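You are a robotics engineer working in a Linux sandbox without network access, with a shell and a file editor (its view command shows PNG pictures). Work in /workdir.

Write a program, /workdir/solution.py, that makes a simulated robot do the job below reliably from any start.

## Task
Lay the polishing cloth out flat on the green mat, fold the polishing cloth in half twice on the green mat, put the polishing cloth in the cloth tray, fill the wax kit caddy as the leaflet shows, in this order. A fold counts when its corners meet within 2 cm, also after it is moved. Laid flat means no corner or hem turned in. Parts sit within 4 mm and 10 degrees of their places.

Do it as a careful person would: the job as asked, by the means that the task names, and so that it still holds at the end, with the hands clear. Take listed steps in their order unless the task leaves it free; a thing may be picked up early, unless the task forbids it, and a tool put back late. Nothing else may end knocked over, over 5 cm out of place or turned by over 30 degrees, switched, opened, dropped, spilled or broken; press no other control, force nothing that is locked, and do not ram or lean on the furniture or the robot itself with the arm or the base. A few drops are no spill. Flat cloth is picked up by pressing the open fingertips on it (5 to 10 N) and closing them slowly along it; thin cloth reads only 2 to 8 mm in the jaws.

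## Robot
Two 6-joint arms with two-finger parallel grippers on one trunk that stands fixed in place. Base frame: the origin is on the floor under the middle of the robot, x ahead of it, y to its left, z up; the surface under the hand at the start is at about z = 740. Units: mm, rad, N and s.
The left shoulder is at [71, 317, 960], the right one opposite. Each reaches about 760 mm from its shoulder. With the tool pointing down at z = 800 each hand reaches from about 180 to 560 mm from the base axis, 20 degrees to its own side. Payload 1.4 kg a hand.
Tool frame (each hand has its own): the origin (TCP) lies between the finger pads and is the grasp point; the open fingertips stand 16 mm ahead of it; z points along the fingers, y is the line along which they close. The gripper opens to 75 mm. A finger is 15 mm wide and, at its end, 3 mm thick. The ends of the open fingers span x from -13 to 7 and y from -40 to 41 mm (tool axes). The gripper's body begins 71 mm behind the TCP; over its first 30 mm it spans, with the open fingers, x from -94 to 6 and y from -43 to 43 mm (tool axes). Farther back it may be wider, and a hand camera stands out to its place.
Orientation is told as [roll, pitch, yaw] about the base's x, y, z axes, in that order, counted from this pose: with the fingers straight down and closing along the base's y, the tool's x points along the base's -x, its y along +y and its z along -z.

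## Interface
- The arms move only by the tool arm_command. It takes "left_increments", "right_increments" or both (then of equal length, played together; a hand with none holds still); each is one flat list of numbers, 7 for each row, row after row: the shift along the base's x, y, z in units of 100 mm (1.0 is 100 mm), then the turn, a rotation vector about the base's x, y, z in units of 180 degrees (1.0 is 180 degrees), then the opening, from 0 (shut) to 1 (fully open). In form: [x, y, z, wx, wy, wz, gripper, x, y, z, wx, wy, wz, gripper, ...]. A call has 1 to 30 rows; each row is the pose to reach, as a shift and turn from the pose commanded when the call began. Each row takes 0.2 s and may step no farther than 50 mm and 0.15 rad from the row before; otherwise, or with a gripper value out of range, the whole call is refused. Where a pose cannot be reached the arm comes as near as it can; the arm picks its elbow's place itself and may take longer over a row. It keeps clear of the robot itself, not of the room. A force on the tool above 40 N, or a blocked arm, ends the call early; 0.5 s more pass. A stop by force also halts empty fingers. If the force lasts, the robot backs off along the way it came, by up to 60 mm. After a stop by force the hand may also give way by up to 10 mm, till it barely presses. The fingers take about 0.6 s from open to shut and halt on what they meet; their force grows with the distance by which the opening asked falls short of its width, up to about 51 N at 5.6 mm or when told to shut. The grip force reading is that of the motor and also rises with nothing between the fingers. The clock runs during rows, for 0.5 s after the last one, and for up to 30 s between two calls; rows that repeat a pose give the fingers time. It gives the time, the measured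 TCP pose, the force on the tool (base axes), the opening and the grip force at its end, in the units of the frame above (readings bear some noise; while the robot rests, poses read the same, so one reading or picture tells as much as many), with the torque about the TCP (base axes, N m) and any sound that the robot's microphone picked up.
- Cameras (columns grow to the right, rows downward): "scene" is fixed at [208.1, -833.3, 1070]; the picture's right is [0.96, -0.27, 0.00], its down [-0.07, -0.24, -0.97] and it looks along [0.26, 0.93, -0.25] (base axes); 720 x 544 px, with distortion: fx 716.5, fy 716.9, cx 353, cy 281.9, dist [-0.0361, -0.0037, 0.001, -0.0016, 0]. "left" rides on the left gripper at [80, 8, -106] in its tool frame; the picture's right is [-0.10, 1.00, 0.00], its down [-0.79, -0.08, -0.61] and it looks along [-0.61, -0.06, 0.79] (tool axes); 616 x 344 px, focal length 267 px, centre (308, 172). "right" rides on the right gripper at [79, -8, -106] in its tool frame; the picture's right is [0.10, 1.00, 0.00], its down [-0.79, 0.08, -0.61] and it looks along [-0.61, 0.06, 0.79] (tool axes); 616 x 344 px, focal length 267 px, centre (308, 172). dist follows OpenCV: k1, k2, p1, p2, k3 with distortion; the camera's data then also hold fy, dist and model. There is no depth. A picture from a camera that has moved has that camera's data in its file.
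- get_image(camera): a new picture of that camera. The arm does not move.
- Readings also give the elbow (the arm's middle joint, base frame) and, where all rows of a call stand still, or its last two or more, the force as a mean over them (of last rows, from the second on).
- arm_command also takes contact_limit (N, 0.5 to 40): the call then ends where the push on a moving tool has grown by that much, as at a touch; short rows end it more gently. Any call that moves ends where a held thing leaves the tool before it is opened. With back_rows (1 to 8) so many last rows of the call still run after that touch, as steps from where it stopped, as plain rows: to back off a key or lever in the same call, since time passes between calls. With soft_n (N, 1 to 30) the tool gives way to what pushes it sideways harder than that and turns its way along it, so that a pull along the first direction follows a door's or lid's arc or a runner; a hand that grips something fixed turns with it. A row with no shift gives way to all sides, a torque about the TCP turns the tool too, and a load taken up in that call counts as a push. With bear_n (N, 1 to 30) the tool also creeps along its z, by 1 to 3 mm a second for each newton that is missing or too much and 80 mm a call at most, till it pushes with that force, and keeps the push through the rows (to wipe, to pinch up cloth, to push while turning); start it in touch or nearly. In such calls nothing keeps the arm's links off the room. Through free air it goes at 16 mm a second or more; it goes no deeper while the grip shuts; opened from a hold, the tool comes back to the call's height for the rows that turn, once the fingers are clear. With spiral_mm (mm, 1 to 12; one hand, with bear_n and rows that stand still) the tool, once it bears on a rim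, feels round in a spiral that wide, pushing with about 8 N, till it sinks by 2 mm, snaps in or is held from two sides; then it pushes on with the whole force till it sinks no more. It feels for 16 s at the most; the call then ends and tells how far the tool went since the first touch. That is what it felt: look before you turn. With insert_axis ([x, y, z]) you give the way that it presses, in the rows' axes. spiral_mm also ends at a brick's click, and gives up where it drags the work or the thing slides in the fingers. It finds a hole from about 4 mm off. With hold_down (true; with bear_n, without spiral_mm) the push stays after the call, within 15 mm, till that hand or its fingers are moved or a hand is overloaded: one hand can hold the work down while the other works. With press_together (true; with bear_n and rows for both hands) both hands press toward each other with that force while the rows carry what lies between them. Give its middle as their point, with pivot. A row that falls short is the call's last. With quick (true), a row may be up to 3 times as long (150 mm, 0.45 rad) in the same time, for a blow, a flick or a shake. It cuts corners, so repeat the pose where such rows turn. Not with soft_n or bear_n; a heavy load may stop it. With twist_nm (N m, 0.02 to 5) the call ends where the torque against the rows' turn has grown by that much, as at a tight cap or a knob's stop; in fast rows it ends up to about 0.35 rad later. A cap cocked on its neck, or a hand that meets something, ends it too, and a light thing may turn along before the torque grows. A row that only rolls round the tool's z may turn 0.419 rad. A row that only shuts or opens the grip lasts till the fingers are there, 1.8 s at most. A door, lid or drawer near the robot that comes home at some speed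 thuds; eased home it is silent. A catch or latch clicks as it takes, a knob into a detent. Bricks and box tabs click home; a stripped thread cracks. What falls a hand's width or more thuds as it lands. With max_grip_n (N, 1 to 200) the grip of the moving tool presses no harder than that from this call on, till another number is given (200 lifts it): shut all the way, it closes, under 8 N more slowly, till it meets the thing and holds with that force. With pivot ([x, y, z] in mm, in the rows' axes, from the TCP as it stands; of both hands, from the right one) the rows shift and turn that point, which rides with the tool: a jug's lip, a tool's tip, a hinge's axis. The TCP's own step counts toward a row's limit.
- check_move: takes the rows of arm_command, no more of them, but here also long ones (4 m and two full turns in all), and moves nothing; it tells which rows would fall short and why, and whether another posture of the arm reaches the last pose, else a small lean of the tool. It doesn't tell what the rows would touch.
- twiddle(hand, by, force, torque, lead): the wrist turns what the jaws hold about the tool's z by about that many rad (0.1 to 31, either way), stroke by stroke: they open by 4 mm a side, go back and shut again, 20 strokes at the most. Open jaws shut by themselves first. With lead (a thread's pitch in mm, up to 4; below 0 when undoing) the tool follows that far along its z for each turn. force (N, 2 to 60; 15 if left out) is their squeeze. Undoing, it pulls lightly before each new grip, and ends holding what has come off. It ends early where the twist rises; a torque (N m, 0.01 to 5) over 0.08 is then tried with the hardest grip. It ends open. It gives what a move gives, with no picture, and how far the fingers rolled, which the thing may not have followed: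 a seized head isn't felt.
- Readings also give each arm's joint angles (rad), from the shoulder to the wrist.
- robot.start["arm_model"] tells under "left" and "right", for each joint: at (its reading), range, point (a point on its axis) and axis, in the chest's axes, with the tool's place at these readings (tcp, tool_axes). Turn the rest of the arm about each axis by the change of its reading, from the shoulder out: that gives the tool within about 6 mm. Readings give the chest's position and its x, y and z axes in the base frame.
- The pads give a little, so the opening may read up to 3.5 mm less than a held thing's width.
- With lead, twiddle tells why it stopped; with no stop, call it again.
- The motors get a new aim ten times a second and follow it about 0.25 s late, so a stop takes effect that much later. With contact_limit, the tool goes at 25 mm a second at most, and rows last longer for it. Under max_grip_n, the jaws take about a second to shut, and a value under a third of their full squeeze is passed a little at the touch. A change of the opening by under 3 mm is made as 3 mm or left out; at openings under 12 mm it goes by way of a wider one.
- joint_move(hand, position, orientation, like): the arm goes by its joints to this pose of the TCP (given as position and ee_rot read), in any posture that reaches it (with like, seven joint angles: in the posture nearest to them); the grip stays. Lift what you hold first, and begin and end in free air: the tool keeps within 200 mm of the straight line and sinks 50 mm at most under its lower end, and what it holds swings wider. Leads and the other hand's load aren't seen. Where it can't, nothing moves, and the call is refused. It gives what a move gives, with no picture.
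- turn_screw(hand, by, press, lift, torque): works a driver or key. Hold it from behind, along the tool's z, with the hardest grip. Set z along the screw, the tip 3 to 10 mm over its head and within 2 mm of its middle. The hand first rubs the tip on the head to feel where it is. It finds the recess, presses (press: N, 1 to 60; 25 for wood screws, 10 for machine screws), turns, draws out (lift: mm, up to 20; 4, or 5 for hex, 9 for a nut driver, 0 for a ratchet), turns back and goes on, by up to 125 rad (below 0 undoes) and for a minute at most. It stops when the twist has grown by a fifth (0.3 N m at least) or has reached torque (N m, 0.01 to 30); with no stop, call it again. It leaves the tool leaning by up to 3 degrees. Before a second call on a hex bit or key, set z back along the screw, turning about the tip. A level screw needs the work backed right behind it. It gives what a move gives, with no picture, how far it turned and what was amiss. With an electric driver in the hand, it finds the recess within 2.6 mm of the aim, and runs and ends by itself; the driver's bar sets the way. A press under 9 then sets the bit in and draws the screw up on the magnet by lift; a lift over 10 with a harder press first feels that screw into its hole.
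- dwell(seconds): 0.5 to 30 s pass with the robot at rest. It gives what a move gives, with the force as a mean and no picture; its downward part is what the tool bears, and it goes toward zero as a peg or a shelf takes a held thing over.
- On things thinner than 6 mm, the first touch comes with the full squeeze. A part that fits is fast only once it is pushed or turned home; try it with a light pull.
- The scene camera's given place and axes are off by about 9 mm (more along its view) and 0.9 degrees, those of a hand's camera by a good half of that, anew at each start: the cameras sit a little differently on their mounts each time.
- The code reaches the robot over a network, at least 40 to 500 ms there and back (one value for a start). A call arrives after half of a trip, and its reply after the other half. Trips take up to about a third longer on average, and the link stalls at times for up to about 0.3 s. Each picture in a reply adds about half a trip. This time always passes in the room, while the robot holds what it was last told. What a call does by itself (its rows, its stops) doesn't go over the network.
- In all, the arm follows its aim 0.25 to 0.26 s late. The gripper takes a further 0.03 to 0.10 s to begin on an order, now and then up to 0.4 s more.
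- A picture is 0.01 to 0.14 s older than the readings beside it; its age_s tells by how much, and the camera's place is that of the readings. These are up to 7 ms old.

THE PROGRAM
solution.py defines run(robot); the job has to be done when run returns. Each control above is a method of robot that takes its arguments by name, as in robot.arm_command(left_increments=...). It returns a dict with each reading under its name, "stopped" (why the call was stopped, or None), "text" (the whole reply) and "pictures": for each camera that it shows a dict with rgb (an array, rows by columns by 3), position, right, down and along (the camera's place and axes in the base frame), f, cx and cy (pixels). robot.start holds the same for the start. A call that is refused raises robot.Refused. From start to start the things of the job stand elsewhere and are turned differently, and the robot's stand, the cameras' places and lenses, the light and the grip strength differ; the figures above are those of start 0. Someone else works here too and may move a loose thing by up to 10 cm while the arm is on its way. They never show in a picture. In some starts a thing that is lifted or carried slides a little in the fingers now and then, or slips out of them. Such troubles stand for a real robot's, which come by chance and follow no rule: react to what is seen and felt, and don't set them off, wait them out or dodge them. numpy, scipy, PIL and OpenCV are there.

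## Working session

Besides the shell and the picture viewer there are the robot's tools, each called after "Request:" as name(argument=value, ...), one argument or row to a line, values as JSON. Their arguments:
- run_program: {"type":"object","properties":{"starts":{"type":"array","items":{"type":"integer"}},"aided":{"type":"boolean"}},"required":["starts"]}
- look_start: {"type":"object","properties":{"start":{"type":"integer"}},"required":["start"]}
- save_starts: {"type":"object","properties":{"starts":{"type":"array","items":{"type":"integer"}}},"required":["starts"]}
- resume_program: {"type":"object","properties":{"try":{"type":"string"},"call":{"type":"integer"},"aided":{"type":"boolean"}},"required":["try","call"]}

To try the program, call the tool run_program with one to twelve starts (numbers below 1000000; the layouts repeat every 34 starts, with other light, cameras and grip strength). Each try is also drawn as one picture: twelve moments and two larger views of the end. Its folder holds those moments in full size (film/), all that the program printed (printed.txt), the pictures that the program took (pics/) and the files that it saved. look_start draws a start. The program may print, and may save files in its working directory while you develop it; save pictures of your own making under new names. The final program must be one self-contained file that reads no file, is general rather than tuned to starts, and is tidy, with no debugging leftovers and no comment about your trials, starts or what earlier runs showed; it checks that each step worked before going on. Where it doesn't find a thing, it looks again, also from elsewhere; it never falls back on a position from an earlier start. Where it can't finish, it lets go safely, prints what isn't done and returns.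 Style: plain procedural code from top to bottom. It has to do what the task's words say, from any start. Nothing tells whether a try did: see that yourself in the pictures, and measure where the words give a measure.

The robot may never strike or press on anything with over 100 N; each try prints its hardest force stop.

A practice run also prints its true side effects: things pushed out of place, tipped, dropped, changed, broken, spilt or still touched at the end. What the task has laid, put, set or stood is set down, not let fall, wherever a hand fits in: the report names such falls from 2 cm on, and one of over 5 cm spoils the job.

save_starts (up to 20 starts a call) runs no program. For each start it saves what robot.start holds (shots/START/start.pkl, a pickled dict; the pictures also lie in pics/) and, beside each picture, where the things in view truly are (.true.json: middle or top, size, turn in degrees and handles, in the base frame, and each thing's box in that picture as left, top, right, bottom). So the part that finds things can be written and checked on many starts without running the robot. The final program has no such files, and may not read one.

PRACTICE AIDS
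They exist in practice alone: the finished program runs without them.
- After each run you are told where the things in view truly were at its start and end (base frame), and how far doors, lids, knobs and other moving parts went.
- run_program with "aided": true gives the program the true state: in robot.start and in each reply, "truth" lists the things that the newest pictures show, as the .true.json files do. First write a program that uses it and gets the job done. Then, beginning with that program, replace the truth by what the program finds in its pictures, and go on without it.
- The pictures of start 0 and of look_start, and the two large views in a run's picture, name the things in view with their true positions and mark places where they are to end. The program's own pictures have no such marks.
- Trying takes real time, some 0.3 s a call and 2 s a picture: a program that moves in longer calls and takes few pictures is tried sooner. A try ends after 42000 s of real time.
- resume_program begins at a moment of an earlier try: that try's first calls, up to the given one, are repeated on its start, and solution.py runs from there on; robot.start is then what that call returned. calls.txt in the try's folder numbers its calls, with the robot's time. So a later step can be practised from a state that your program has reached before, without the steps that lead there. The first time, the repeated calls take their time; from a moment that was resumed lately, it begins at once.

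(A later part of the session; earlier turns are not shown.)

```bash
cd /workdir; cat src/p1_model.py src/p2_motion.py
```

```text
"""Spread, fold and stow the polishing cloth, then fill the wax kit caddy.

Lengths are in mm and angles in rad, in the base frame. Poses are true poses: the errors of
the arms and of the hand cameras are estimated from the mat, the caddy and the fingertips.
"""
import itertools
import pickle, time  #DEV

import cv2
import numpy as np
from scipy.ndimage import gaussian_filter1d, maximum_filter1d, minimum_filter1d
from scipy.optimize import least_squares
from scipy.spatial.transform import Rotation

DEG = np.pi / 180
UP = np.array([0.0, 0.0, 1.0])
HANDS = ("left", "right")
OTHER = {"left": "right", "right": "left"}

# The robot.
SHOULDER = {"left": np.array([60.0, 300.0, 960.0]), "right": np.array([60.0, -300.0, 960.0])}
UPPER_ARM, FOREARM, FOREARM_BEND = 264.0, np.hypot(245, 60), np.arctan2(60, 245)
WRIST_TO_TCP = np.array([44.0, 0.0, 166.3])
TOOL_DOWN = np.diag([-1.0, 1.0, -1.0])
JOINT_LOW = np.array([-2.5, -1.536, 0.035, -1.536, -1.536, -2.059])
JOINT_HIGH = np.array([2.5, 2.059, 3.054, 1.536, 1.536, 2.059])
LINK_MASS = np.array([0.15, 1.47, 0.98, 0.47, 0.4, 0.7])
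STIFFNESS = np.array([80.0, 80, 80, 10, 10, 10])
FRICTION_LAG = np.array([0.22, 0.42, 0.55, 0.40, 0.45, 0.40]) * DEG
GEAR_PLAY = np.array([0.15, 0.04, 0.02, 0.02, 0.07, 0.05]) * DEG
EXTRA_TILTS = np.arange(-60, 96, 2.5) * DEG
FULL_OPENING = 75.0
TIP_AHEAD = 16.0
# A finger from its tip on: z in the tool frame, x of its curved back, its thickness.
FINGER_PROFILE = np.array([[16, -6.5, 3], [5, -15, 4.6], [-5, -22.3, 6.5], [-12, -26, 8.2], [-26, -36, 14],
                           [-40, -49, 20], [-52, -66, 23], [-63, -94, 24]])

# Errors of one arm: joint offsets, sag per N m, play under gravity, shift and lean of its
# foot, shift and turn of its camera. Both arms, the mat and the caddy share one estimate.
OFFSET, SAG, PLAY = slice(0, 6), slice(6, 12), slice(12, 18)
SHIFT, LEAN, CAMERA_SHIFT, CAMERA_TURN = slice(18, 21), slice(21, 24), slice(24, 27), slice(27, 30)
ERROR_MEAN = np.r_[np.zeros(6), np.array([0, .03, .1, .2, 0, 0, 0, 0, 0, .1, .1, .35]) * DEG, np.zeros(12)]
ERROR_SPREAD = np.r_[np.array([.7, 1, 1.5, 2, 2, 2.5, 0, .1, .15, .4, .3, 0, 0, .05, .08, .2, .15, .3]) * DEG,
                     7, 3, 3, .3 * DEG, .6 * DEG, 0, 3.5, 3.5, 3.5, np.full(3, .45 * DEG)]
SLOTS = {"left": slice(0, 30), "right": slice(30, 60), "mat": slice(60, 63), "caddy": slice(63, 66)}

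# The things of the job.
TABLE_Z, MAT_Z = 740.0, 743.0
MAT_HALF = np.array([180.0, 210.0])
SHORT, LONG, DIAGONAL = 300.0, 360.0, 469.0
PINCH_PUSH, BRUSH_PUSH, RIDGE_OPENING = 8.0, 5.0, 48.0
TIP_INSET, FLAP, EDGE = 30.0, 14.0, 11.0

state = {}


class GiveUp(Exception):
    """The job cannot be carried on."""


def log(*words):  #DEV
    with np.printoptions(precision=1, suppress=True, linewidth=200), open("log.txt", "a") as f:  #DEV
        print("%6.1f %5d" % (state["reading"]["time_s"], time.time() - state["t0"]), *words, file=f)  #DEV


# ---------------------------------------------------------------- geometry

def turn(axis, angle):
    """Rotation matrices about the x (0), y (1) or z (2) axis."""
    angle = np.asarray(angle, float)
    matrix = np.zeros(angle.shape + (3, 3))
    i, j = (axis + 1) % 3, (axis + 2) % 3
    matrix[..., axis, axis] = 1
    matrix[..., i, i] = matrix[..., j, j] = np.cos(angle)
    matrix[..., j, i] = np.sin(angle)
    matrix[..., i, j] = -np.sin(angle)
    return matrix


def spun(vector):
    return Rotation.from_rotvec(vector).as_matrix()


def turn_between(first, second):
    return Rotation.from_matrix(second @ first.T).as_rotvec()


def apply(matrix, vector):
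    return np.einsum("...ij,...j->...i", matrix, vector)


def length(vector):
    return np.linalg.norm(vector, axis=-1)


def unit(vector):
    vector = np.asarray(vector, float)
    return vector / (length(vector)[..., None] + 1e-9)


def bearing(vector):
    return np.arctan2(vector[..., 1], vector[..., 0])


def heading(angle):
    return np.stack([np.cos(angle), np.sin(angle)], -1)


def wrapped(angle):
    return (angle + np.pi) % (2 * np.pi) - np.pi


def across(vector):
    return np.stack([-vector[..., 1], vector[..., 0]], -1)


def at_height(xy, z):
    xy = np.asarray(xy, float)[..., :2]
    return np.concatenate([xy, np.broadcast_to(np.asarray(z, float)[..., None], xy.shape[:-1] + (1,))], -1)


def combinations(*choices):
    """One flat array for each argument, together holding every combination."""
    return [grid.ravel() for grid in np.meshgrid(*choices, indexing="ij")]


def tool_turn(yaw, tilt=0.0, side=0.0, spin=0.0):
    """Tool axes: fingers down and facing yaw, then tilted forward, to the side, and spun."""
    return turn(2, yaw) @ turn(1, -np.asarray(tilt)) @ turn(0, side) @ turn(2, spin) @ TOOL_DOWN


# ---------------------------------------------------------------- arm model

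def chain(hand, q):
    """Joint places, joint axes, TCP and tool axes of a flawless arm."""
    frame = turn(2, q[..., 0])
    place = SHOULDER[hand] + np.zeros(q.shape[:-1] + (3,))
    places, axes = [place], [frame[..., 2]]
    steps = (((20, 0, 0), 1, 0), ((0, 0, UPPER_ARM), 1, np.pi / 2), ((245, 0, 60), 1, np.pi / 2),
             ((0, 0, -74), 0, 0), ((0, 0, 0), 2, 0))
    for joint, (link, axis, zero) in enumerate(steps, 1):
        place = place + frame @ np.array(link, float)
        frame = frame @ turn(axis, q[..., joint] - zero)
        places.append(place)
        axes.append(frame[..., axis])
    frame = frame @ TOOL_DOWN
    return np.stack(places, -2), np.stack(axes, -2), place + frame @ WRIST_TO_TCP, frame


def solve_chain(hand, position, axes):
    """Joint angles of a flawless arm; not a number where the pose is too far."""
    wrist = position - axes @ WRIST_TO_TCP - SHOULDER[hand]
    swing = bearing(wrist)
    rest = turn(2, -swing) @ axes @ TOOL_DOWN
    pitch = np.arctan2(rest[..., 0, 2], rest[..., 2, 2])
    out = length(wrist[..., :2]) - 20 + 74 * np.sin(pitch)
    up = wrist[..., 2] + 74 * np.cos(pitch)
    span = np.hypot(out, up)
    with np.errstate(invalid="ignore"):
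        shoulder = np.arctan2(out, up) - np.arccos((UPPER_ARM ** 2 + span ** 2 - FOREARM ** 2) / (2 * UPPER_ARM * span))
        elbow = np.arccos((span ** 2 - UPPER_ARM ** 2 - FOREARM ** 2) / (2 * UPPER_ARM * FOREARM)) + FOREARM_BEND
    return np.stack([swing, shoulder, elbow, pitch - shoulder - elbow + np.pi,
                     -np.arcsin(np.clip(rest[..., 1, 2], -1, 1)), np.arctan2(rest[..., 1, 0], rest[..., 1, 1])], -1)


def gravity_torque(hand, q):
    places, axes, _, tool = chain(hand, q)
    centres = (places + np.concatenate([places[..., 1:, :], places[..., 5:, :]], -2)) / 2
    centres[..., 5, :] += tool @ np.array([5.0, 0.0, 70.0])
    weight = 9.81e-3 * LINK_MASS[:, None]
    moment = np.flip(np.cumsum(np.flip(weight * centres, -2), -2), -2) - np.cumsum(weight[::-1], 0)[::-1] * places
    return np.sum(np.cross(UP, moment) * axes, -1)


def yielding(hand, q, force):
    """How far the motors' aims lie beyond q when the fingertips push with this force."""
    places, axes, position, tool = chain(hand, q)
    tips = position + TIP_AHEAD * tool[..., 2]
    return 1e-3 * np.cross(axes, tips[..., None, :] - places) @ force / STIFFNESS


def errors_of(name):
    return state["estimate"][SLOTS[name]]


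def joint_error(hand, q):
    errors, torque = errors_of(hand), gravity_torque(hand, q)
    return errors[OFFSET] + errors[SAG] * torque + errors[PLAY] * np.tanh(torque / 0.05)


def true_pose(hand, q, sense=0.0):
    """Where the tool is when the motors read q; sense is the way that each joint last went."""
    errors = errors_of(hand)
    _, _, position, axes = chain(hand, q + joint_error(hand, q) - GEAR_PLAY * sense)
    lean = spun(errors[LEAN])
    return SHOULDER[hand] + errors[SHIFT] + (position - SHOULDER[hand]) @ lean.T, lean @ axes


def motor_angles(hand, position, axes):
    errors = errors_of(hand)
    lean = spun(errors[LEAN])
    q = solve_chain(hand, SHOULDER[hand] + (position - SHOULDER[hand] - errors[SHIFT]) @ lean, lean.T @ axes)
    return q - joint_error(hand, q - errors[OFFSET])


def slack(q):
    """How far the joints are from their ends and the arm from being stretched; below 0 is out of reach."""
    ends = np.minimum(q - JOINT_LOW, JOINT_HIGH - q).min(-1) - 0.035
    return np.nan_to_num(np.minimum(ends, (q[..., 2] - FOREARM_BEND - 0.3) / 2), nan=-1.0)


def camera_pose(hand, position, axes):
    errors, (place, turned) = errors_of(hand), state["mount"][hand]
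    return position + axes @ (place + errors[CAMERA_SHIFT]), axes @ spun(errors[CAMERA_TURN]) @ turned


def read_angles(hand):
    angles, sign = state["reading"][hand + "_joint angles"], 1 if hand == "left" else -1
    return np.array([-sign * angles[0], angles[1], angles[3], angles[4], sign * (angles[5] - np.pi / 2), sign * angles[6]])


def read_sense(hand):
    return np.tanh((state["aim"][hand] - read_angles(hand)) / 0.004)


def tool_pose(hand):
    return true_pose(hand, read_angles(hand), read_sense(hand))


def jaw_width(hand):
    return state["reading"][hand + "_grip_width"]


def wake(robot):
    """Take over the start readings; nothing is known yet of the room."""
    state.clear()
    state.update(robot=robot, reading=robot.start, aim={}, goal={}, sense={}, push={}, grip={}, mount={}, lens={},
                 holding={}, parts={}, fixtures={}, pictures=[])
    state["t0"] = time.time()  #DEV
    state["estimate"] = np.r_[ERROR_MEAN, ERROR_MEAN, np.zeros(6)]
    state["doubt"] = np.diag(np.r_[ERROR_SPREAD, ERROR_SPREAD, np.zeros(6)] ** 2)
    for hand in HANDS:
        q, picture = read_angles(hand), robot.start["pictures"][hand]
        _, _, position, axes = chain(hand, q)
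        state["aim"][hand], state["goal"][hand], state["sense"][hand], state["push"][hand] = q, q, np.zeros(6), np.zeros(3)
        state["grip"][hand] = jaw_width(hand)
        state["mount"][hand] = (axes.T @ (picture["position"] - position), axes.T @ given_axes(picture))
        state["lens"][hand] = (picture["f"], np.array([picture["cx"], picture["cy"]]), picture["rgb"].shape[1::-1])


def given_axes(picture):
    return Rotation.from_matrix(np.array([picture["right"], picture["down"], picture["along"]]).T).as_matrix()


# ---------------------------------------------------------------- clearance

def hand_points(opening):
    """Points on the fingers, the gripper's body and the camera's stick, in the tool frame."""
    points = []
    for z, back, thick in FINGER_PROFILE:
        for x, side in itertools.product(np.linspace(6, back, 2 + int(6 - back) // 22), (-1, 1)):
            points += [(x, side * opening / 2, z), (x, side * (opening / 2 + thick * (1 - (6 - x) / 170)), z)]
    points += itertools.product((-94, -69, -44, -19, 6), (-47, -24, 0, 24, 47), (-71, -98))
    points += [(x, 0, -112) for x in (20, 40, 60)]
    points += itertools.product((70, 102), (-19, 19), (-98, -128))
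    return np.array(points, float)


def arm_balls(hand, q):
    """Centres and radii of balls that cover the wrist and the two long links."""
    places, _, position, axes = chain(hand, q + errors_of(hand)[OFFSET])
    shoulder, elbow, knuckle, wrist = (places[..., k, :] for k in (1, 2, 3, 4))
    centres = [wrist + axes[..., 2] * 40, wrist, (wrist + knuckle) / 2, knuckle]
    centres += [elbow + (knuckle - elbow) * k / 4 for k in range(4)] + [(shoulder + elbow) / 2]
    return np.stack(centres, -2) + errors_of(hand)[SHIFT], np.array([36, 52, 52, 42, 45, 40, 40, 40, 45.0])


def box_distance(points, box):
    centre, axes, half = box
    beyond = np.abs((points - centre) @ axes) - half
    return length(np.maximum(beyond, 0)) + np.minimum(beyond.max(-1), 0)


def post_distance(points, xy, radius, top):
    out, up = length(points[..., :2] - xy) - radius, points[..., 2] - top
    return np.hypot(np.maximum(out, 0), np.maximum(up, 0)) + np.minimum(np.maximum(out, up), 0)


def room_distance(points, ignore=()):
    """Distance from points to the nearest thing that stands on the table or belongs to the robot's trunk."""
    nearest = box_distance(points, (np.array([-20.0, 0, 875]), np.eye(3), np.array([150.0, 400, 45])))
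    nearest = np.minimum(nearest, box_distance(points, (np.array([0.0, 0, 840]), np.eye(3), np.array([170.0, 170, 80]))))
    nearest = np.minimum(nearest, post_distance(points, np.array([-40.0, 0]), 60, 1700))
    for name, box in state["fixtures"].items():
        if name not in ignore:
            nearest = np.minimum(nearest, box_distance(points, box))
    for name, part in state["parts"].items():
        if name not in ignore:
            for radius, height in part["shape"]:
                nearest = np.minimum(nearest, post_distance(points, part["xy"], radius, part["foot"] + height))
    return nearest


def clearance(hand, q, opening, ignore=(), other=None):
    """Least gap between an arm at q and the room or the other arm; the fingertips may touch the table."""
    position, axes = true_pose(hand, q)
    model = hand_points(opening)
    points = position[..., None, :] + model @ np.swapaxes(axes, -1, -2)
    centres, radii = arm_balls(hand, q)
    gap = np.minimum(room_distance(points, ignore).min(-1), (room_distance(centres[..., :8, :], ignore) - radii[:8]).min(-1))
    gap = np.minimum(gap, points[..., model[:, 2] < -30, 2].min(-1) - TABLE_Z)
    if "arm" not in ignore:
        other = state["goal"][OTHER[hand]] if other is None else other
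        gap = np.minimum(gap, arms_gap(hand, q, other))
    return np.nan_to_num(gap, nan=-99.0)


def padded_balls(hand, q):
    """Centres and radii of balls that cover an arm and its hand, with the margin that the robot keeps by itself."""
    pairs = np.array([[0, 12, -2, 22], [-15, 18, -30, 30], [-48, 20, -56, 34], [-10, 20, -58, 32], [-72, 22, -85, 38], [-22, 22, -85, 38]], float)
    hand_balls = np.vstack([pairs, pairs * (1, -1, 1, 1), [[45, 0, -112, 23], [86, 0, -112, 36]]])
    centres, radii = arm_balls(hand, q)
    position, axes = true_pose(hand, q)
    return (np.concatenate([centres, position[..., None, :] + hand_balls[:, :3] @ np.swapaxes(axes, -1, -2)], -2),
            np.r_[radii + (15, 19, 19, 22, 33, 22, 22, 22, 25), hand_balls[:, 3]])


def arms_gap(hand, q, other):
    """Least gap between this arm at q and the other one at its angles."""
    (mine, my_radii), (theirs, their_radii) = padded_balls(hand, q), padded_balls(OTHER[hand], other)
    squares = np.sum(mine ** 2, -1)[..., :, None] + np.sum(theirs ** 2, -1)[..., None, :] - 2 * mine @ np.swapaxes(theirs, -1, -2)
    return (np.sqrt(np.abs(squares)) - my_radii[:, None] - their_radii).min((-1, -2))


# ---------------------------------------------------------------- motion

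def goal_pose(hand):
    return true_pose(hand, state["goal"][hand])


def straight(first, second, count):
    """Poses on the line from one pose to another, without the first."""
    share = np.arange(1, count + 1)[:, None] / count
    return first[0] + share * (second[0] - first[0]), spun(share * turn_between(first[1], second[1])) @ first[1]
< truncated lines 345-347 >
...t, position, axes, step):
    first = true_pose(hand, start)
    count = max(length(position - first[0]) / step, length(turn_between(first[1], axes)) / min(0.12, step / 120))
    return motor_angles(hand, *straight(first, (position, axes), int(np.ceil(count + 1e-6))))


def joint_rows(hand, start, end, step):
    shares = np.linspace(0, 1, 41)
    effort = np.r_[0, np.cumsum(row_effort(hand, start + shares[:, None] * (end - start), step, 0.12) + 1e-9)]
    shares = np.interp(np.linspace(0, effort[-1], int(np.ceil(effort[-1])) + 1)[1:], effort, shares)
    return start + shares[:, None] * (end - start)


def play(paths, grips=None, rest=0, push=0.0, drag=(0.0, 0.0), **options):
    """Run rows of motor angles, for one hand or both. Tells whether all were carried out.

    The fingertips press down with push, and sideways with drag times as much.
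    """
    grips = grips or {}
    count = rest + max([len(rows) for rows in paths.values()] + [np.size(grip) for grip in grips.values()])
    tracks, pieces = {}, np.ones(count, int)
    for hand in set(paths) | set(grips):
        rows, grip = np.reshape(paths.get(hand, state["goal"][hand]), (-1, 6)), np.atleast_1d(grips.get(hand, state["grip"][hand]))
        if np.isnan(rows).any():
            raise GiveUp("a pose is out of reach")
        aims = motor_aims(hand, prolonged(rows, count), np.outer(prolonged(np.atleast_1d(push), count), np.r_[drag, -1]))
        tracks[hand] = aims, prolonged(grip, count)
        fine = row_effort(hand, between(aims, np.arange(4 * count + 1) / 4), 46.0, 0.138).reshape(count, 4)
        pieces = np.maximum(pieces, np.ceil(4 * fine.max(1)).astype(int))
    marks = np.concatenate([row + np.arange(1, number + 1) / number for row, number in enumerate(pieces)])
    for begin in range(0, len(marks), 30):
        increments = {}
        for hand, (aims, grip) in tracks.items():
            chunk = marks[begin:begin + 30]
            increments[hand + "_increments"] = to_increments(hand, between(aims, chunk), grip[np.ceil(chunk - 1e-9).astype(int) - 1])
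        reading = state["reading"] = state["robot"].arm_command(**increments, **options)
        state.setdefault("calls", []).append(({hand: state["aim"][hand].copy() for hand in HANDS}, {k: v for k, v in reading.items() if k != "pictures"}, options))  #DEV
        for hand in tracks:  #DEV
            log(" ", hand, len(increments[hand + "_increments"]) // 7, "rows to", goal_pose(hand)[0], "off", tool_pose(hand)[0] - goal_pose(hand)[0], "F", reading[hand + "_force"], "w", jaw_width(hand), reading["stopped"] or "", [(k, v) for k, v in reading.items() if not k.startswith(("left_", "right_", "chest", "time", "text", "pictures", "stopped", "truth", "left joints", "right joints", "stops so far"))] or "")  #DEV
        if reading["stopped"] or any("out of reach" in key for key in reading):
            log("  TEXT", [line for line in reading["text"].splitlines() if not line.startswith(("left_", "right_", "chest", "time", "left joints", "right joints"))])  #DEV
            for hand in tracks:
                state["goal"][hand] = state["aim"][hand] = read_angles(hand)
                state["sense"][hand], state["push"][hand] = np.zeros(6), np.zeros(3)
            return False
    return True


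def between(rows, marks):
    return np.stack([np.interp(marks, np.arange(len(rows)), column) for column in rows.T], -1)


def prolonged(rows, count):
    return rows[np.minimum(np.arange(count), len(rows) - 1)]


def row_effort(hand, rows, step, swing):
    """The steps from row to row, as shares of the longest allowed shift or turn."""
    _, _, positions, axes = chain(hand, rows)
    turns = Rotation.from_matrix(axes[1:] @ np.swapaxes(axes[:-1], 1, 2)).magnitude()
    return np.maximum(length(np.diff(positions, axis=0)) / step, turns / swing)


def motor_aims(hand, rows, pushes):
    """The aims for the motors, from the present one on: each joint is led by as much as friction and the push hold it back."""
    aims = [state["aim"][hand]]
    for q, push in zip(rows, pushes):
        changed = np.any(q != state["goal"][hand]) or np.any(push != state["push"][hand])
        state["sense"][hand] = np.clip(state["sense"][hand] + (q - state["goal"][hand]) / 0.003, -1, 1)
        state["goal"][hand], state["push"][hand] = q, push
        aims.append(q + FRICTION_LAG * state["sense"][hand] + yielding(hand, q, push) if changed else aims[-1])
    return np.array(aims)


def to_increments(hand, aims, grips):
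    _, _, origin, origin_axes = chain(hand, state["aim"][hand])
    _, _, positions, axes = chain(hand, aims)
    state["aim"][hand], state["grip"][hand] = aims[-1], grips[-1]
    rows = np.c_[(positions - origin) / 100, turn_between(origin_axes, axes) / np.pi, np.clip(np.divide(grips, FULL_OPENING), 0, 1)]
    return rows.ravel().tolist()


def slide(hand, position, axes=None, step=25.0, grip=None, **options):
    """Move the tool on a straight line."""
    axes = goal_pose(hand)[1] if axes is None else axes
    rows = line_rows(hand, state["goal"][hand], np.asarray(position, float), axes, step)
    return play({hand: rows}, None if grip is None else {hand: grip}, **options)


def settle(hands, within=1.5, tries=2):
    """Push the joints that friction has left short of their goal."""
    for _ in range(tries):
        increments = {}
        for hand in hands:
            if length(tool_pose(hand)[0] - goal_pose(hand)[0]) > within:
                q, aim = read_angles(hand), state["aim"][hand]
                missing = state["goal"][hand] + GEAR_PLAY * read_sense(hand) - q
                way = np.sign(missing)
                pushed = q + missing + way * np.maximum(FRICTION_LAG * 0.8, way * (aim - q))
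                pushed = np.where(np.abs(missing) > 0.1 * DEG, pushed, aim)
                pushed = state["goal"][hand] + np.clip(pushed - state["goal"][hand], -2 * DEG, 2 * DEG)
                increments[hand + "_increments"] = to_increments(hand, pushed[None], [state["grip"][hand]])
        if not increments:
            return
        state["reading"] = state["robot"].arm_command(**increments)
        log("  settle", [tool_pose(hand)[0] - goal_pose(hand)[0] for hand in hands])  #DEV


def raised(hand, q, rise, retreat):
    """The posture that holds the tool higher and nearer, tilted outward as far as the wrist needs; or None."""
    position, axes = true_pose(hand, q)
    outward = np.array([np.cos(q[0]), np.sin(q[0]), 0.0])
    tilt, back = combinations(np.arange(0, 70, 6) * DEG, np.array([0.0, 25, 50, -25]))
    options = motor_angles(hand, position + rise * UP - (back[:, None] + retreat) * outward, spun(tilt[:, None] * np.cross(outward, UP)) @ axes)
    cost = np.where(slack(options) > 0.01, tilt + np.abs(back) / 60, np.inf)
    return options[np.argmin(cost)] if np.isfinite(cost.min()) else None


def route(hand, end, opening, ignore=(), step=42.0, load=None):
    """Rows to a posture that keep clear of the room: direct if possible, else over the top."""
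    start = state["goal"][hand]

    def gaps(rows):
        gap = clearance(hand, rows, opening, ignore)
        position, axes = true_pose(hand, rows)
        gap = np.minimum(gap, position[:, 2] - MAT_Z)
        if load is not None:
            points = position[:, None] + load @ np.swapaxes(axes, 1, 2)
            gap = np.minimum(gap, np.minimum(room_distance(points, ignore), points[..., 2] - TABLE_Z).min(-1))
        return gap

    first, last = gaps(np.array([start, end]))
    best, best_score = None, -np.inf
    for away, toward in sorted(itertools.product(((0, 0), (50, 0), (110, 0), (30, 65), (180, 0)), repeat=2), key=np.sum):
        stops = [start, raised(hand, start, *away) if any(away) else start, raised(hand, end, *toward) if any(toward) else end, end]
        if any(stop is None for stop in stops):
            continue
        legs = [(a, b) for a, b in zip(stops, stops[1:]) if a is not b]
        fine = np.vstack([joint_rows(hand, a, b, 14.0) for a, b in legs])
        way = np.cumsum(length(np.diff(true_pose(hand, np.vstack([start, fine]))[0], axis=0)))
        wanted = np.minimum(25, np.minimum(first - 2 + 0.2 * way, last - 2 + 0.2 * (way[-1] - way)))
        score = (gaps(fine) - wanted).min()
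        if score > best_score:
            best, best_score = legs, score
        if score >= 0:
            break
    if best_score < -15:
        return None
    return np.vstack([joint_rows(hand, a, b, step) for a, b in best])


def leaning(hand, position, axes):
    """Tilt, side tilt and spin of the tool, counted from the way that the arm reaches; the spin within the wrist's range."""
    rest = turn(2, -bearing(position - SHOULDER[hand])) @ axes @ TOOL_DOWN
    return np.stack([-np.arctan2(rest[..., 0, 2], rest[..., 2, 2]), -np.arcsin(rest[..., 1, 2]),
                     np.clip(np.arctan2(rest[..., 1, 0], rest[..., 1, 1]), -1.85, 1.85)], -1)


def tilted_postures(hand, positions, leanings, ignore=()):
    """For each position the postures with that leaning and any further tilt, and what each of them costs."""
    tilt, side, spin = leanings.T[..., None]
    options = motor_angles(hand, positions[:, None], tool_turn(bearing(positions - SHOULDER[hand])[:, None], tilt + EXTRA_TILTS, side, spin))
    usable = (slack(options) > 0) & (np.abs(tilt + EXTRA_TILTS) < 40 * DEG + (positions[:, 2:] - MAT_Z - 20) / 200)
    gap = np.zeros(usable.shape)
    gap[usable] = clearance(hand, options[usable], 10.0, ("arm", *ignore))
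    return options, np.where(gap > 0, EXTRA_TILTS ** 2 + (np.maximum(20 - gap, 0) / 10) ** 2, np.inf)


def carry_rows(hand, positions, axes, ignore=()):
    """Rows that take the TCP through the positions and end with these axes, tilted outward as far as the arm needs.

    A position that cannot be held is drawn toward the middle of the arm's range.
    """
    leanings = np.linspace(leaning(hand, *goal_pose(hand)), leaning(hand, positions[-1], axes), len(positions) + 1)[1:]
    options, cost = tilted_postures(hand, positions, leanings, ignore)
    for _ in range(20):
        beyond = ~np.isfinite(cost.min(1))
        if not beyond.any():
            break
        log("BEYOND", hand, positions[beyond].round().tolist())  #DEV
        easy = SHOULDER[hand] + at_height(380 * unit((positions - SHOULDER[hand])[:, :2]), -60)
        positions = positions + 8 * beyond[:, None] * unit(easy - positions)
        options[beyond], cost[beyond] = tilted_postures(hand, positions[beyond], leanings[beyond], ignore)
    else:
        raise GiveUp("the %s hand cannot carry the cloth that way" % hand)
    cost[-1] *= 20
    jump = 16 * (EXTRA_TILTS[:, None] - EXTRA_TILTS) ** 2
    total, came_from = 16 * EXTRA_TILTS ** 2 + cost[0], []
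    for row_cost in cost[1:]:
        came_from.append(np.argmin(total + jump, 1))
        total = np.min(total + jump, 1) + row_cost
    chosen = [int(np.argmin(total))]
    for links in came_from[::-1]:
        chosen.append(links[chosen[-1]])
    return options[np.arange(len(positions)), chosen[::-1]]


def parted(paths, ignore):
    """Both arms' rows with the tools leant so that the arms keep a gap; the TCPs go the same way."""
    poses = {hand: true_pose(hand, rows) for hand, rows in paths.items()}
    blend = np.maximum(1 - np.abs(np.linspace(0, 5, len(paths["left"]) + 1)[1:, None] - np.arange(1, 6)), 0)
    best, random = np.zeros((2, 5, 3)), np.random.default_rng(0)
    for spread in np.geomspace(0.25, 0.04, 30):
        trials = best + spread * random.normal(size=(24, 2, 5, 3)) * (random.random((24, 2, 5, 1)) < 0.35)
        trials[0] = best
        rows, cost = {}, 0.0
        for hand, lean in zip(HANDS, np.moveaxis(blend @ trials, 1, 0)):
            rows[hand] = motor_angles(hand, poses[hand][0], spun(lean.reshape(-1, 3)).reshape(lean.shape + (3,)) @ poses[hand][1])
            cost = cost + length(lean) ** 2 + 1000 * np.maximum(-slack(rows[hand]), 0)
            cost = cost + (np.maximum(12 - clearance(hand, rows[hand], 10.0, ("arm", *ignore)), 0) / 7) ** 2
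        cost = cost + (np.maximum(18 - arms_gap("left", rows["left"], rows["right"]), 0) / 7) ** 2
        chosen = np.argmin(np.nan_to_num(cost.sum(1), nan=np.inf))
        best = trials[chosen]
    return {hand: rows[hand][chosen] for hand in HANDS}


def carry(ways, step, axes=None, ignore=()):
    """Take one hand or both along their points, in step with each other, and on again if a slip ends the call."""
    ways = {hand: np.vstack([goal_pose(hand)[0], way]) for hand, way in ways.items()}
    legs = np.max([length(np.diff(way, axis=0)) for way in ways.values()], 0)
    along = np.r_[0, np.cumsum(legs + 1e-6)]
    marks = np.linspace(0, along[-1], int(np.ceil(along[-1] / step)) + 1)[1:]
    courses = {hand: (np.stack([np.interp(marks, along, column) for column in way.T], -1), axes[hand] if axes else goal_pose(hand)[1])
               for hand, way in ways.items()}
    paths = {hand: carry_rows(hand, *course, ignore) for hand, course in courses.items()}
    if len(paths) == 2 and arms_gap("left", paths["left"], paths["right"]).min() < 12:
        paths = parted(paths, ignore)
    if len(paths) == 2:  #DEV
        log("GAP", int(arms_gap("left", paths["left"], paths["right"]).min()))  #DEV
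    for _ in range(3):
        if play(paths):
            return True
        if "left the tool" not in str(state["reading"]["stopped"]):
            break
        reached = np.argmin(sum(length(rows - state["goal"][hand]) for hand, rows in paths.items()))
        paths = {hand: rows[reached:] for hand, rows in paths.items()}
    return False


def within_reach(points, axes, way, ignore=()):
    """The least shift along a way after which each hand can hold its point, with a little to spare."""
    for shift in sorted(np.arange(-240, 241, 10.0), key=abs):
        for hand, point in points.items():
            positions = point + np.outer([shift - 6, shift + 6], at_height(way, 0))
            if not np.isfinite(tilted_postures(hand, positions, leaning(hand, positions, axes[hand]), ignore)[1].min(1)).all():
                break
        else:
            return shift
    return 0.0


def travel(hand, end, grip=None, ignore=(), step=42.0, load=None):
    """Go to a posture through free air."""
    opening = state["grip"][hand] if grip is None else grip
    rows = route(hand, end, max(opening, jaw_width(hand)), ignore, step, load)
    if rows is None and OTHER[hand] not in state["holding"]:
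        park(OTHER[hand])
        rows = route(hand, end, max(opening, jaw_width(hand)), ignore, step, load)
    if rows is None:
        raise GiveUp("there is no free way for the %s arm" % hand)
    return play({hand: rows}, {hand: opening})


def park(hand):
    """Fold an arm away, high up on its own side."""
    sign = 1 if hand == "left" else -1
    q = np.array([sign * 0.75, -0.15, 1.65, 1.35, 0.0, 0.0])
    if np.abs(state["goal"][hand] - q).max() > 0.05:
        rows = route(hand, q, jaw_width(hand))
        if rows is not None:
            play({hand: rows})
```

```bash
cd /workdir; cat src/p5_cloth.py
```

```text
# ---------------------------------------------------------------- pinching and laying the cloth

def pinch_options(hand, points, closing, changes, later=(), opening=RIDGE_OPENING):
    """Ways to gather a ridge round a point, with the jaws closing along a bearing or changed from it; the best first.

    later lists where the hand is to go with the cloth and by how much it is to turn it till then.
    """
    index, flip, tilt = combinations(np.arange(len(changes)), [0, np.pi], np.arange(-40, 43, 4) * DEG)
    change, point = changes[index], np.broadcast_to(points, (len(changes), 2))[index]
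    yaw = closing + change + flip - np.pi / 2
    axes = tool_turn(yaw, tilt)
    places = at_height(point, MAT_Z + 2.5) - apply(axes, np.c_[5.5 * np.clip(tilt * 20, -1, 1), 0 * tilt, 0 * tilt + TIP_AHEAD])
    q = np.array([motor_angles(hand, places + rise * UP, axes) for rise in (0, 45)])
    cost = 0.7 * np.abs(tilt) + np.abs(change) * (opening > 0) + 0.15 * np.abs(q[0, :, 5])
    for xy, turning in later:
        cost += 1.5 / len(later) * np.maximum(np.abs(wrapped(yaw + turning - bearing(xy - SHOULDER[hand][:2]))) - 1.75, 0)
    usable = np.nonzero((slack(q).min(0) > 0.01) & (slack(q[0] + yielding(hand, q[0], -PINCH_PUSH * UP)) > -0.02))[0]
    gap = np.zeros(0)
    if len(usable):
        gap = clearance(hand, q[:, usable], opening + 8, ("arm",)).min(0)
        if OTHER[hand] in state["holding"]:
            gap = np.minimum(gap, arms_gap(hand, q[:, usable], state["goal"][OTHER[hand]]).min(0))
    cost[usable] += np.maximum(25 - gap, 0) / 25
    return [{"cost": cost[k], "point": point[k], "place": places[k], "axes": axes[k], "opening": opening, "yaw": yaw[k], "tilt": tilt[k],
             "change": change[k],  #DEV
             "q": q[0, k], "fingers": point[k] + np.outer([-opening / 2, opening / 2], heading(closing + change[k]))}
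            for k in sorted(usable[gap > 6], key=lambda k: cost[k])]


def leeway(degrees):
    return np.arange(-degrees, degrees + 1, 7.5) * DEG


def best_pair(options, count=40):
    """The best pinches for both hands that leave a gap between the arms, and their cost; or None."""
    left, right = (options[hand][:count] for hand in HANDS)
    if not left or not right:
        return None
    gap = arms_gap("left", np.array([plan["q"] for plan in left])[:, None], np.array([plan["q"] for plan in right]))
    cost = np.add.outer([plan["cost"] for plan in left], [plan["cost"] for plan in right]) + np.maximum(25 - gap, 0) / 25
    i, j = np.unravel_index(np.argmin(np.where(gap > 3, cost, np.inf)), cost.shape)
    return {"cost": cost[i, j], "plans": {"left": left[i], "right": right[j]}} if gap[i, j] > 3 else None


def press(plans, push, within=9.0):
    """Set the fingertips down on the cloth, and once more if they come to stand too far from their places."""
    for hand in sorted(plans, key=lambda name: name != near_hand()):
        plan = state["holding"][hand] = plans[hand]
        if length(goal_pose(hand)[0] - plan["place"]) > 45:
            travel(hand, motor_angles(hand, plan["place"] + 45 * UP, plan["axes"]), plan["opening"])
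    aims = {hand: plan["place"] for hand, plan in plans.items()}
    for _ in range(2):
        play({hand: line_rows(hand, state["goal"][hand], aim + 14 * UP, plans[hand]["axes"], 16) for hand, aim in aims.items()})
        settle(aims, 1.5, 2)
        play({hand: motor_angles(hand, *straight(goal_pose(hand), (aim, plans[hand]["axes"]), 2)) for hand, aim in aims.items()},
             rest=2, push=push * np.array([0, 0.2, 0.6, 1]))
        misses = {hand: at_height(tool_pose(hand)[0] - plans[hand]["place"], 0) for hand in aims}
        aims = {hand: aims[hand] - 0.6 * miss for hand, miss in misses.items() if length(miss) > within}
        if not aims:
            break
    for hand in plans:  #DEV
        look(hand)["tag"] = "pinch"  #DEV


def gather(plans, push):
    """Close the pressing fingers slowly along the cloth, with a plan's shift if it has one. Gives the hands' last poses."""
    poses = {hand: (goal_pose(hand)[0] + plan.get("shift", 0), plan["axes"]) for hand, plan in plans.items()}
    for _ in range(3):
        counts = {hand: max(int(jaw_width(hand) / 3.9), 1) for hand in plans}
        if play({hand: motor_angles(hand, *straight(goal_pose(hand), poses[hand], count)) for hand, count in counts.items()},
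                {hand: np.linspace(jaw_width(hand), 0, count + 1)[1:] for hand, count in counts.items()}, rest=2, push=push):
            break
    return poses


def pinch(plans, lift=25.0, within=9.0, push=PINCH_PUSH):
    """Gather a ridge and lift it a little. Tells whether every hand holds cloth."""
    press(plans, push, within)
    play({hand: motor_angles(hand, place + np.outer([0, 0.4, 1], lift * UP), axes) for hand, (place, axes) in gather(plans, push).items()})
    for hand in plans:  #DEV
        look(hand)["tag"] = "lifted"  #DEV
    log("PINCHED", [(hand, jaw_width(hand), int(plan["change"] / DEG), int(plan["yaw"] / DEG), int(plan["tilt"] / DEG)) for hand, plan in plans.items()])  #DEV
    return holds()


def slide_pressing(shifts, push):
    """Slide the pressing fingertips along the mat, making up for what friction holds them back, and ease off."""
    poses = {hand: goal_pose(hand) for hand in shifts}
    way = unit(sum(shifts.values()))
    aims = {hand: poses[hand][0] + at_height(shift, 0) for hand, shift in shifts.items()}
    ends, count = dict(aims), int(max(length(shift) for shift in shifts.values()) / 9) + 2
    for _ in range(3):
        rows = {hand: motor_angles(hand, *straight(goal_pose(hand), (aim, poses[hand][1]), count)) for hand, aim in aims.items()}
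        if min(slack(q).min() for q in rows.values()) < 0 or not play(rows, push=push, drag=0.8 * way):
            break
        short = {hand: np.clip((end - tool_pose(hand)[0])[:2] @ way, 0, 12) for hand, end in ends.items()}
        aims, count = {hand: aim + at_height(short[hand] * way, 0) for hand, aim in aims.items()}, 2
        if max(short.values()) < 4:
            break
    for hand in shifts:  #DEV
        look(hand)["tag"] = "slid"  #DEV
    play({hand: read_angles(hand) for hand in shifts}, rest=1, push=0.3 * push)


def holds():
    return all(jaw_width(hand) > 0.6 for hand in state["holding"])


def let_go(hands=HANDS, opening=40.0, ignore=()):
    """Open those of the hands that hold the cloth and draw them up."""
    hands = [hand for hand in hands if hand in state["holding"]]
    if not hands:
        return
    if any(state["grip"][hand] < opening for hand in hands):
        play({}, {hand: opening * np.array([0.3, 0.6, 1]) for hand in hands})
    for hand in hands:  #DEV
        look(hand)["tag"] = "opened"  #DEV
    carry({hand: [goal_pose(hand)[0] + 75 * UP] for hand in hands}, 20, ignore=ignore)
    for hand in hands:
        del state["holding"][hand]


def mat_way(angle):
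    return heading(errors_of("mat")[2] + angle)


def laying_stops(ends, axes, way, hang, drag, finish=((9, 26), (0, 5))):
    """The hands' points for laying a hanging cloth down along a way, shifted along it where reach demands.

    The lower hem touches down while gliding, so that it trails and does not roll under.
    """
    stops, shifts = [], []
    for behind, height in ((hang + drag, hang + 35), (hang + drag, hang + 10), (hang + drag / 2, hang - 13),
                           (hang / 2 + drag / 2, hang / 2 + 10), (drag / 2 + 10, 30), *finish):
        points = {hand: at_height(end - behind * way, MAT_Z + TIP_AHEAD + height) for hand, end in ends.items()}
        beyond = np.maximum(to_local("mat", np.array(list(points.values()))).max(0) - MAT_HALF - 5, 0)
        points = {hand: point - turn(2, errors_of("mat")[2]) @ at_height(beyond, 0) for hand, point in points.items()}
        shifts.append(within_reach(points, axes, way))
        stops.append({hand: point + shifts[-1] * at_height(way, 0) for hand, point in points.items()})
    log("shifts", shifts)  #DEV
    return stops


def lift_and_lay(stops, axes):
    """Lift the pinched cloth till it hangs free and lay it down through the stops. Tells whether it is still held."""
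    top = stops[0]
    rise = {hand: at_height(0.6 * goal_pose(hand)[0] + 0.4 * top[hand], 0.3 * goal_pose(hand)[0][2] + 0.7 * top[hand][2]) for hand in top}
    carry({hand: [rise[hand], top[hand]] for hand in top}, 30, axes)
    cloth_truth("hanging")  #DEV
    laid = carry({hand: [stop[hand] for stop in stops[1:]] for hand in top}, 22, axes)
    cloth_truth("held")  #DEV
    for hand in top:  #DEV
        look(hand)["tag"] = "held"  #DEV
    return laid and holds()


def brush(points, shifts):
    """Press the shut fingers of both hands on points of the cloth and slide them. Tells whether that was in reach."""
    options = {}
    for hand in HANDS:
        plans = pinch_options(hand, points[hand], 0.0, leeway(90)[::2], opening=0.0)
        if not plans:
            return False
        beyond = at_height(shifts[hand] + 12 * unit(shifts[hand]), 0)
        ends = motor_angles(hand, np.array([plan["place"] for plan in plans]) + beyond, np.array([plan["axes"] for plan in plans]))
        gaps = clearance(hand, ends, 8.0, ("arm",))
        options[hand] = sorted((dict(plan, cost=plan["cost"] + max(40 - gap, 0) / 25) for plan, end, gap in zip(plans, ends, gaps)
                                if slack(end) > 0.01 and gap > 12), key=lambda plan: plan["cost"])
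    pair = best_pair(options)
    if pair is None:
        return False
    log("ACT brush", [to_local("mat", point) for point in points.values()], shifts, [(int(plan["yaw"] / DEG), int(plan["tilt"] / DEG)) for plan in pair["plans"].values()])  #DEV
    press(pair["plans"], BRUSH_PUSH)
    slide_pressing(shifts, BRUSH_PUSH)
    let_go(opening=0.0)
    return True


# ---------------------------------------------------------------- spreading the cloth

def flaw(tip):
    """How unlike a true corner of the cloth a tip looks."""
    return max(0, tip["angle"] - 95 * DEG) / (12 * DEG) + max(0, 85 * DEG - tip["angle"]) / (30 * DEG) + min(tip["crooked"], 5) / 4


def later_turns(course, toward):
    return [(xy, facing - toward[name]) for name, (xy, facing) in course.items()]


def tail_options(hand, tip, course, deeper):
    """Ridges that lead into a gathered tip of the cloth.

    course tells, for each coming lay, where the hand is to go and to which bearing the cloth is to stretch from it.
    """
    toward = {"tail": bearing(-tip["out"])}
    return [dict(plan, toward=toward) for plan in pinch_options(hand, tip["xy"] - (TIP_INSET + deeper) * tip["out"],
                                                                toward["tail"] + np.pi / 2, leeway(90), later_turns(course, toward))]


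def corner_options(hand, tip, guide, course, deeper):
    """Ridges along the long hem, which leaves the corner more nearly along guide, with both fingertips just inside."""
    hem, edge = tip["sides"][np.argsort(-tip["sides"] @ guide)]
    inward = unit([edge - (edge @ hem) * hem, hem - (edge @ hem) * edge])
    closing, changes = bearing(inward[0]), leeway(90)
    toward = {"hem": bearing(hem), "diagonal": bearing(2 * hem + edge)}
    depths = (FLAP + deeper, EDGE + deeper) + RIDGE_OPENING / 2 * np.abs(heading(closing + changes) @ inward.T)
    plans = pinch_options(hand, tip["xy"] + depths @ np.linalg.inv(inward).T, closing, changes, later_turns(course, toward))
    return [dict(plan, toward=toward, lost=np.max((plan["fingers"] - tip["xy"]) @ np.array([hem, edge]).T, 0)) for plan in plans]


def take_tip(hand, tips, options):
    """Pinch the first of the tips that is in reach; after a miss look again and go further inside. Tells whether that worked."""
    for deeper in (0.0, 5.0, 10.0):
        for tip in tips:
            plans = options(tip, deeper)
            if plans:
                break
        else:
            return False
        log("ACT take", hand, to_local("mat", tip["xy"]))  #DEV
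        if pinch({hand: plans[0]}):
            return True
        let_go([hand])
        if not holds():
            return False
        tips = sorted(survey(hand, tip["xy"], 90, 300)[1], key=lambda other: 15 * flaw(other) + length(other["xy"] - tip["xy"]))
    return False


def course_of(name, middle, way, span):
    """For each hand its end of a span that lies across a way, and the bearing from there to the other hand."""
    line = across(way) * np.sign(way @ mat_way(0))
    return {hand: {name: (middle + sign * span / 2 * line, bearing(-sign * line))} for hand, sign in zip(HANDS, (1, -1))}


def lay(courses, way, hang, drag, **finish):
    """Hang the cloth from the hands, turn it as their courses tell, and lay it down along a way."""
    ends, axes = {}, {}
    for hand, course in courses.items():
        grip = state["holding"][hand]
        (ends[hand], turning), = later_turns(course, grip["toward"])
        axes[hand] = tool_turn(grip["yaw"] + turning)
    log("LAY", [to_local("mat", end) for end in ends.values()])  #DEV
    return lift_and_lay(laying_stops(ends, axes, way, hang, drag, **finish), axes)


def near_x(least):
    """The mat's x nearest to the robot at which a hand can still pinch."""
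    return max(least, 265 - errors_of("mat")[0])


def triangle_place(depth):
    """Where the middle of the fold is to lie, and the way to lay it, so that both hands reach peaks that deep behind it."""
    y = errors_of("mat")[1]
    way = mat_way(np.sign(y) * np.interp(abs(y), (50, 250), (0, 25 * DEG)))
    return from_local("mat", (near_x(-135), -np.sign(y) * np.interp(abs(y), (50, 250), (0, 85)))) + depth * way, way


def draw_out(outline, tips):
    """Drag the cloth by one tip after the other, till it hangs by a corner and trails the opposite one; take that too.

    Gives the length between the two hands, or None.
    """
    near = near_hand()
    far, side = OTHER[near], 1 if near == "left" else -1
    tail = from_local("mat", (near_x(-115), -side * np.interp(side * errors_of("mat")[1], (0, 150), (135, 165))))
    way = unit(from_local("mat", (110, side * 195)) - tail)
    end = tail + 425 * way
    course = {"tail": (end, bearing(-way))}
    tips = sorted(tips, key=lambda tip: 40 * flaw(tip) - length(tip["xy"] - outline.mean(0)))
    for least in (420, 385, 385, 385):
        park(far)
        if not (take_tip(near, tips, lambda tip, deeper: tail_options(near, tip, course, deeper)) and lay({near: course}, way, 425, 45)):
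            return None
        held = tool_pose(near)[0][:2]
        tips = sorted(survey(far, tail + 60 * way, 150, 320)[1], key=lambda tip: 10 * flaw(tip) - length(tip["xy"] - held))
        log("TAIL", [int(length(tip["xy"] - held)) for tip in tips])  #DEV
        if tips and length(tips[0]["xy"] - held) > least:
            later = course_of("tail", *triangle_place(230), 410)[far]
            taken = take_tip(far, tips[:1], lambda tip, deeper: tail_options(far, tip, later, deeper))
            return min(length(state["holding"][far]["point"] - held) + 20, DIAGONAL - 2 * TIP_INSET + 6) if taken else None
        let_go()
    return None


def peaks_among(tips, middle, way):
    """The tips that can be the free corners of a cloth folded along a diagonal, the best first."""
    peaks = [tip for tip in tips if (middle - tip["xy"]) @ way > 130 and abs((tip["xy"] - middle) @ across(way)) < 170]
    return sorted(peaks, key=lambda tip: 20 * flaw(tip) + (tip["xy"] - middle) @ way)


def take_peaks(middle, way, courses):
    """Take both free corners of the folded triangle, the upper one first. Gives the hand that has that one, or None."""
    spot = middle - 200 * way
    park(OTHER[near_hand()])
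    _, tips, views = survey(near_hand(), spot, 150, 300)
    peaks = sorted(peaks_among(tips, middle, way)[:2], key=lambda tip: -tip["xy"] @ across(way))
    guides = {"left": -across(way), "right": across(way)}
    if len(peaks) == 2:
        traces = [hem_trace(views, tip, tip["sides"][np.argmax(tip["sides"] @ guides[hand])]) for hand, tip in zip(HANDS, peaks)]
        log("TRACES", np.array(traces) * 1000)  #DEV
        upper = "right" if traces[1] > 1.3 * traces[0] else "left"
        peaks = [peaks[HANDS.index(upper)]]
    elif peaks:
        upper = "left" if (peaks[0]["xy"] - middle) @ across(way) > 0 else "right"
    else:
        return None
    lower = OTHER[upper]
    park(lower)
    if not take_tip(upper, peaks, lambda tip, deeper: corner_options(upper, tip, guides[upper], {"diagonal": courses[upper]["diagonal"]}, deeper)):
        return None
    grip = state["holding"][upper]
    depth = (middle - grip["point"]) @ way
    over = [at_height(grip["point"] + share * depth * way - aside * guides[upper], MAT_Z + rise * depth)
            for share, rise, aside in ((0.25, 0.62, 0), (0.7, 0.97, 8), (1.25, 1.0, 15))]
    carry({upper: over}, 25, {upper: tool_turn(grip["yaw"] + 0.5 * wrapped(courses[upper]["diagonal"][1] - grip["toward"]["diagonal"]))})
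    peaks = peaks_among(survey(lower, spot - 42 * guides[lower], 110, 300)[1], middle, way)
    return upper if take_tip(lower, peaks, lambda tip, deeper: corner_options(lower, tip, guides[lower], courses[lower], deeper)) else None


def nearest_hem():
    """The mat's x nearest to the robot at which the flat cloth may begin."""
    return max(215 - errors_of("mat")[0], 3 - MAT_HALF[0])


def hem_courses(span=LONG - 20):
    x, y, _ = errors_of("mat")
    return course_of("hem", from_local("mat", (-40 - 0.15 * x, np.clip(-y / 10, -12, 12))), -mat_way(0), span)


def lay_by_hem():
    """Lay the cloth toward the robot by the ends of a long hem.

    The hands back up as they come down, so that the hem falls outward; then they spread their ridges and draw the cloth taut.
    """
    span = LONG + 4 - sum(grip["lost"][0] for grip in state["holding"].values())
    if not lay(hem_courses(span), -mat_way(0), SHORT - FLAP - RIDGE_OPENING, 70, finish=state["finish"]):
        return False
    way, back = -mat_way(0), state["finish"][-1][0]
    poses = {hand: goal_pose(hand) for hand in HANDS}
    ends = {hand: (at_height(place[:2] + RIDGE_OPENING / 2 * way, MAT_Z + 3 - TIP_AHEAD * axes[2, 2]), axes) for hand, (place, axes) in poses.items()}
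    play({hand: state["goal"][hand] for hand in HANDS}, rest=1, push=BRUSH_PUSH * np.array([0.5, 1]))
    play({hand: motor_angles(hand, *straight(poses[hand], ends[hand], 8)) for hand in HANDS},
         {hand: np.linspace(0, RIDGE_OPENING, 9)[1:] for hand in HANDS}, push=BRUSH_PUSH)
    cloth_truth("spread")  #DEV
    room = min(to_local("mat", place)[0] for place, _ in ends.values()) - RIDGE_OPENING / 2 - FLAP - nearest_hem()
    slide_pressing({hand: np.clip(room, 5, back + 32) * way - sign * 4 * across(way) for hand, sign in zip(HANDS, (1, -1))}, BRUSH_PUSH)
    return True


def open_up(outline, tips):
    """Find the corners of a crumpled cloth, and lay it down by a long hem. Tells whether that worked.

    Dragged by a corner the cloth trails the opposite one. Laid by these two it shows the other two as peaks,
    and laid by those it shows the first two again, now unfolded; one of each pair makes a long hem.
    """
    span = draw_out(outline, tips)
    middle, way = triangle_place(230)
    if not (span and lay(course_of("tail", middle, way, span), way, 225, 70)):
        return False
    middle = (tool_pose("left")[0] + tool_pose("right")[0])[:2] / 2
    let_go()
    second = triangle_place(215)
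    courses = {hand: {**course_of("diagonal", *second, 375)[hand], **hem_courses()[hand]} for hand in HANDS}
    free = take_peaks(middle, way, courses)
    if not free:
        return False
    span = 4 + length((LONG, SHORT) - sum(grip["lost"] for grip in state["holding"].values()))
    if not lay(course_of("diagonal", *second, span), way, 215, 70):
        return False
    middle = (tool_pose("left")[0] + tool_pose("right")[0])[:2] / 2
    guide = across(way) * (1 if free == "right" else -1)
    let_go([free])
    spot = middle - 214 * way - 90 * guide
    peaks = [tip for tip in peaks_among(survey(free, spot + 20 * way, 110, 300)[1], middle, way) if (tip["xy"] - middle) @ guide < 0]
    return take_tip(free, peaks, lambda tip, deeper: corner_options(free, tip, guide, hem_courses()[free], deeper)) and lay_by_hem()


def corners_of(outline):
    """The outline's outermost points: near left, near right, far right and far left."""
    corners = fit_rectangle(outline)
    ahead = frame_of(outline)[1]
    return np.array([outline[np.argmax(outline @ (x * ahead + y * across(ahead)))] for x, y in ((-1, 1), (-1, -1), (1, -1), (1, 1))])


def lies_flat(outline):
    corners = corners_of(outline)
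    sides, diagonals = length(np.roll(corners, -1, 0) - corners), length(corners[:2] - corners[2:])
    log("CORNERS", to_local("mat", corners).round().astype(int).tolist(), "sides", sides.round(), diagonals.round(), "area %.3f" % (area_of(outline) / (LONG * SHORT)))  #DEV
    return (np.all(sides > (LONG - 16, SHORT - 13, LONG - 16, SHORT - 13)) and diagonals.min() > DIAGONAL - 19
            and area_of(outline) > 0.955 * LONG * SHORT and np.all(np.abs(to_local("mat", corners)) < MAT_HALF + 5))


def depth_of(outline):
    """The least depth of a nearly flat cloth from its near to its far hem."""
    middle, ahead = frame_of(outline)
    return min(length(border(outline, point, ahead) - border(outline, point, -ahead)) for point in middle + np.outer([-130, 0, 130], across(ahead)))


def pull_taut(outline, way):
    """Slide the near (-1) or the far (1) corners outward, till the cloth is taut and on the mat. Tells whether that was in reach."""
    corners, ahead = corners_of(outline), frame_of(outline)[1]
    local = to_local("mat", corners)
    room = (local[:2, 0].min() - nearest_hem() if way < 0 else MAT_HALF[0] - local[2:, 0].max()) + 8
    off_mat = np.max(-way * local[:, 0]) - MAT_HALF[0] + 8
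    distance = min(SHORT - depth_of(outline) + max(off_mat, 12), room, 100)
    aside = np.clip(0, -MAT_HALF[1] + 6 - local[:, 1].min(), MAT_HALF[1] - 6 - local[:, 1].max())
    for short in np.arange(0, 100, 35):
        points = {hand: point_inside(outline, corner - way * short * ahead, 14) for hand, corner in zip(HANDS, corners[[0, 1] if way < 0 else [3, 2]])}
        if distance > 8 and brush(points, {hand: way * distance * ahead + (aside + sign * 6) * across(ahead) for hand, sign in zip(HANDS, (1, -1))}):
            return True
    return False


def roomier_way(outline):
    x = to_local("mat", corners_of(outline))[:, 0]
    return -1 if x[:2].min() - nearest_hem() > MAT_HALF[0] - x[2:].max() else 1


def lay_again(outline, tips):
    """Take a nearly flat cloth by its near corners and lay it afresh. Tells whether that worked."""
    ahead = frame_of(outline)[1]
    for hand, corner, guide in zip(HANDS, corners_of(outline), (-across(ahead), across(ahead))):
        near = [tip for tip in tips if length(tip["xy"] - corner) < 45] or [{"xy": corner, "sides": np.array([guide, ahead])}]
        if not take_tip(hand, near, lambda tip, deeper: corner_options(hand, tip, guide, hem_courses()[hand], deeper)):
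            return False
    return lay_by_hem()
```

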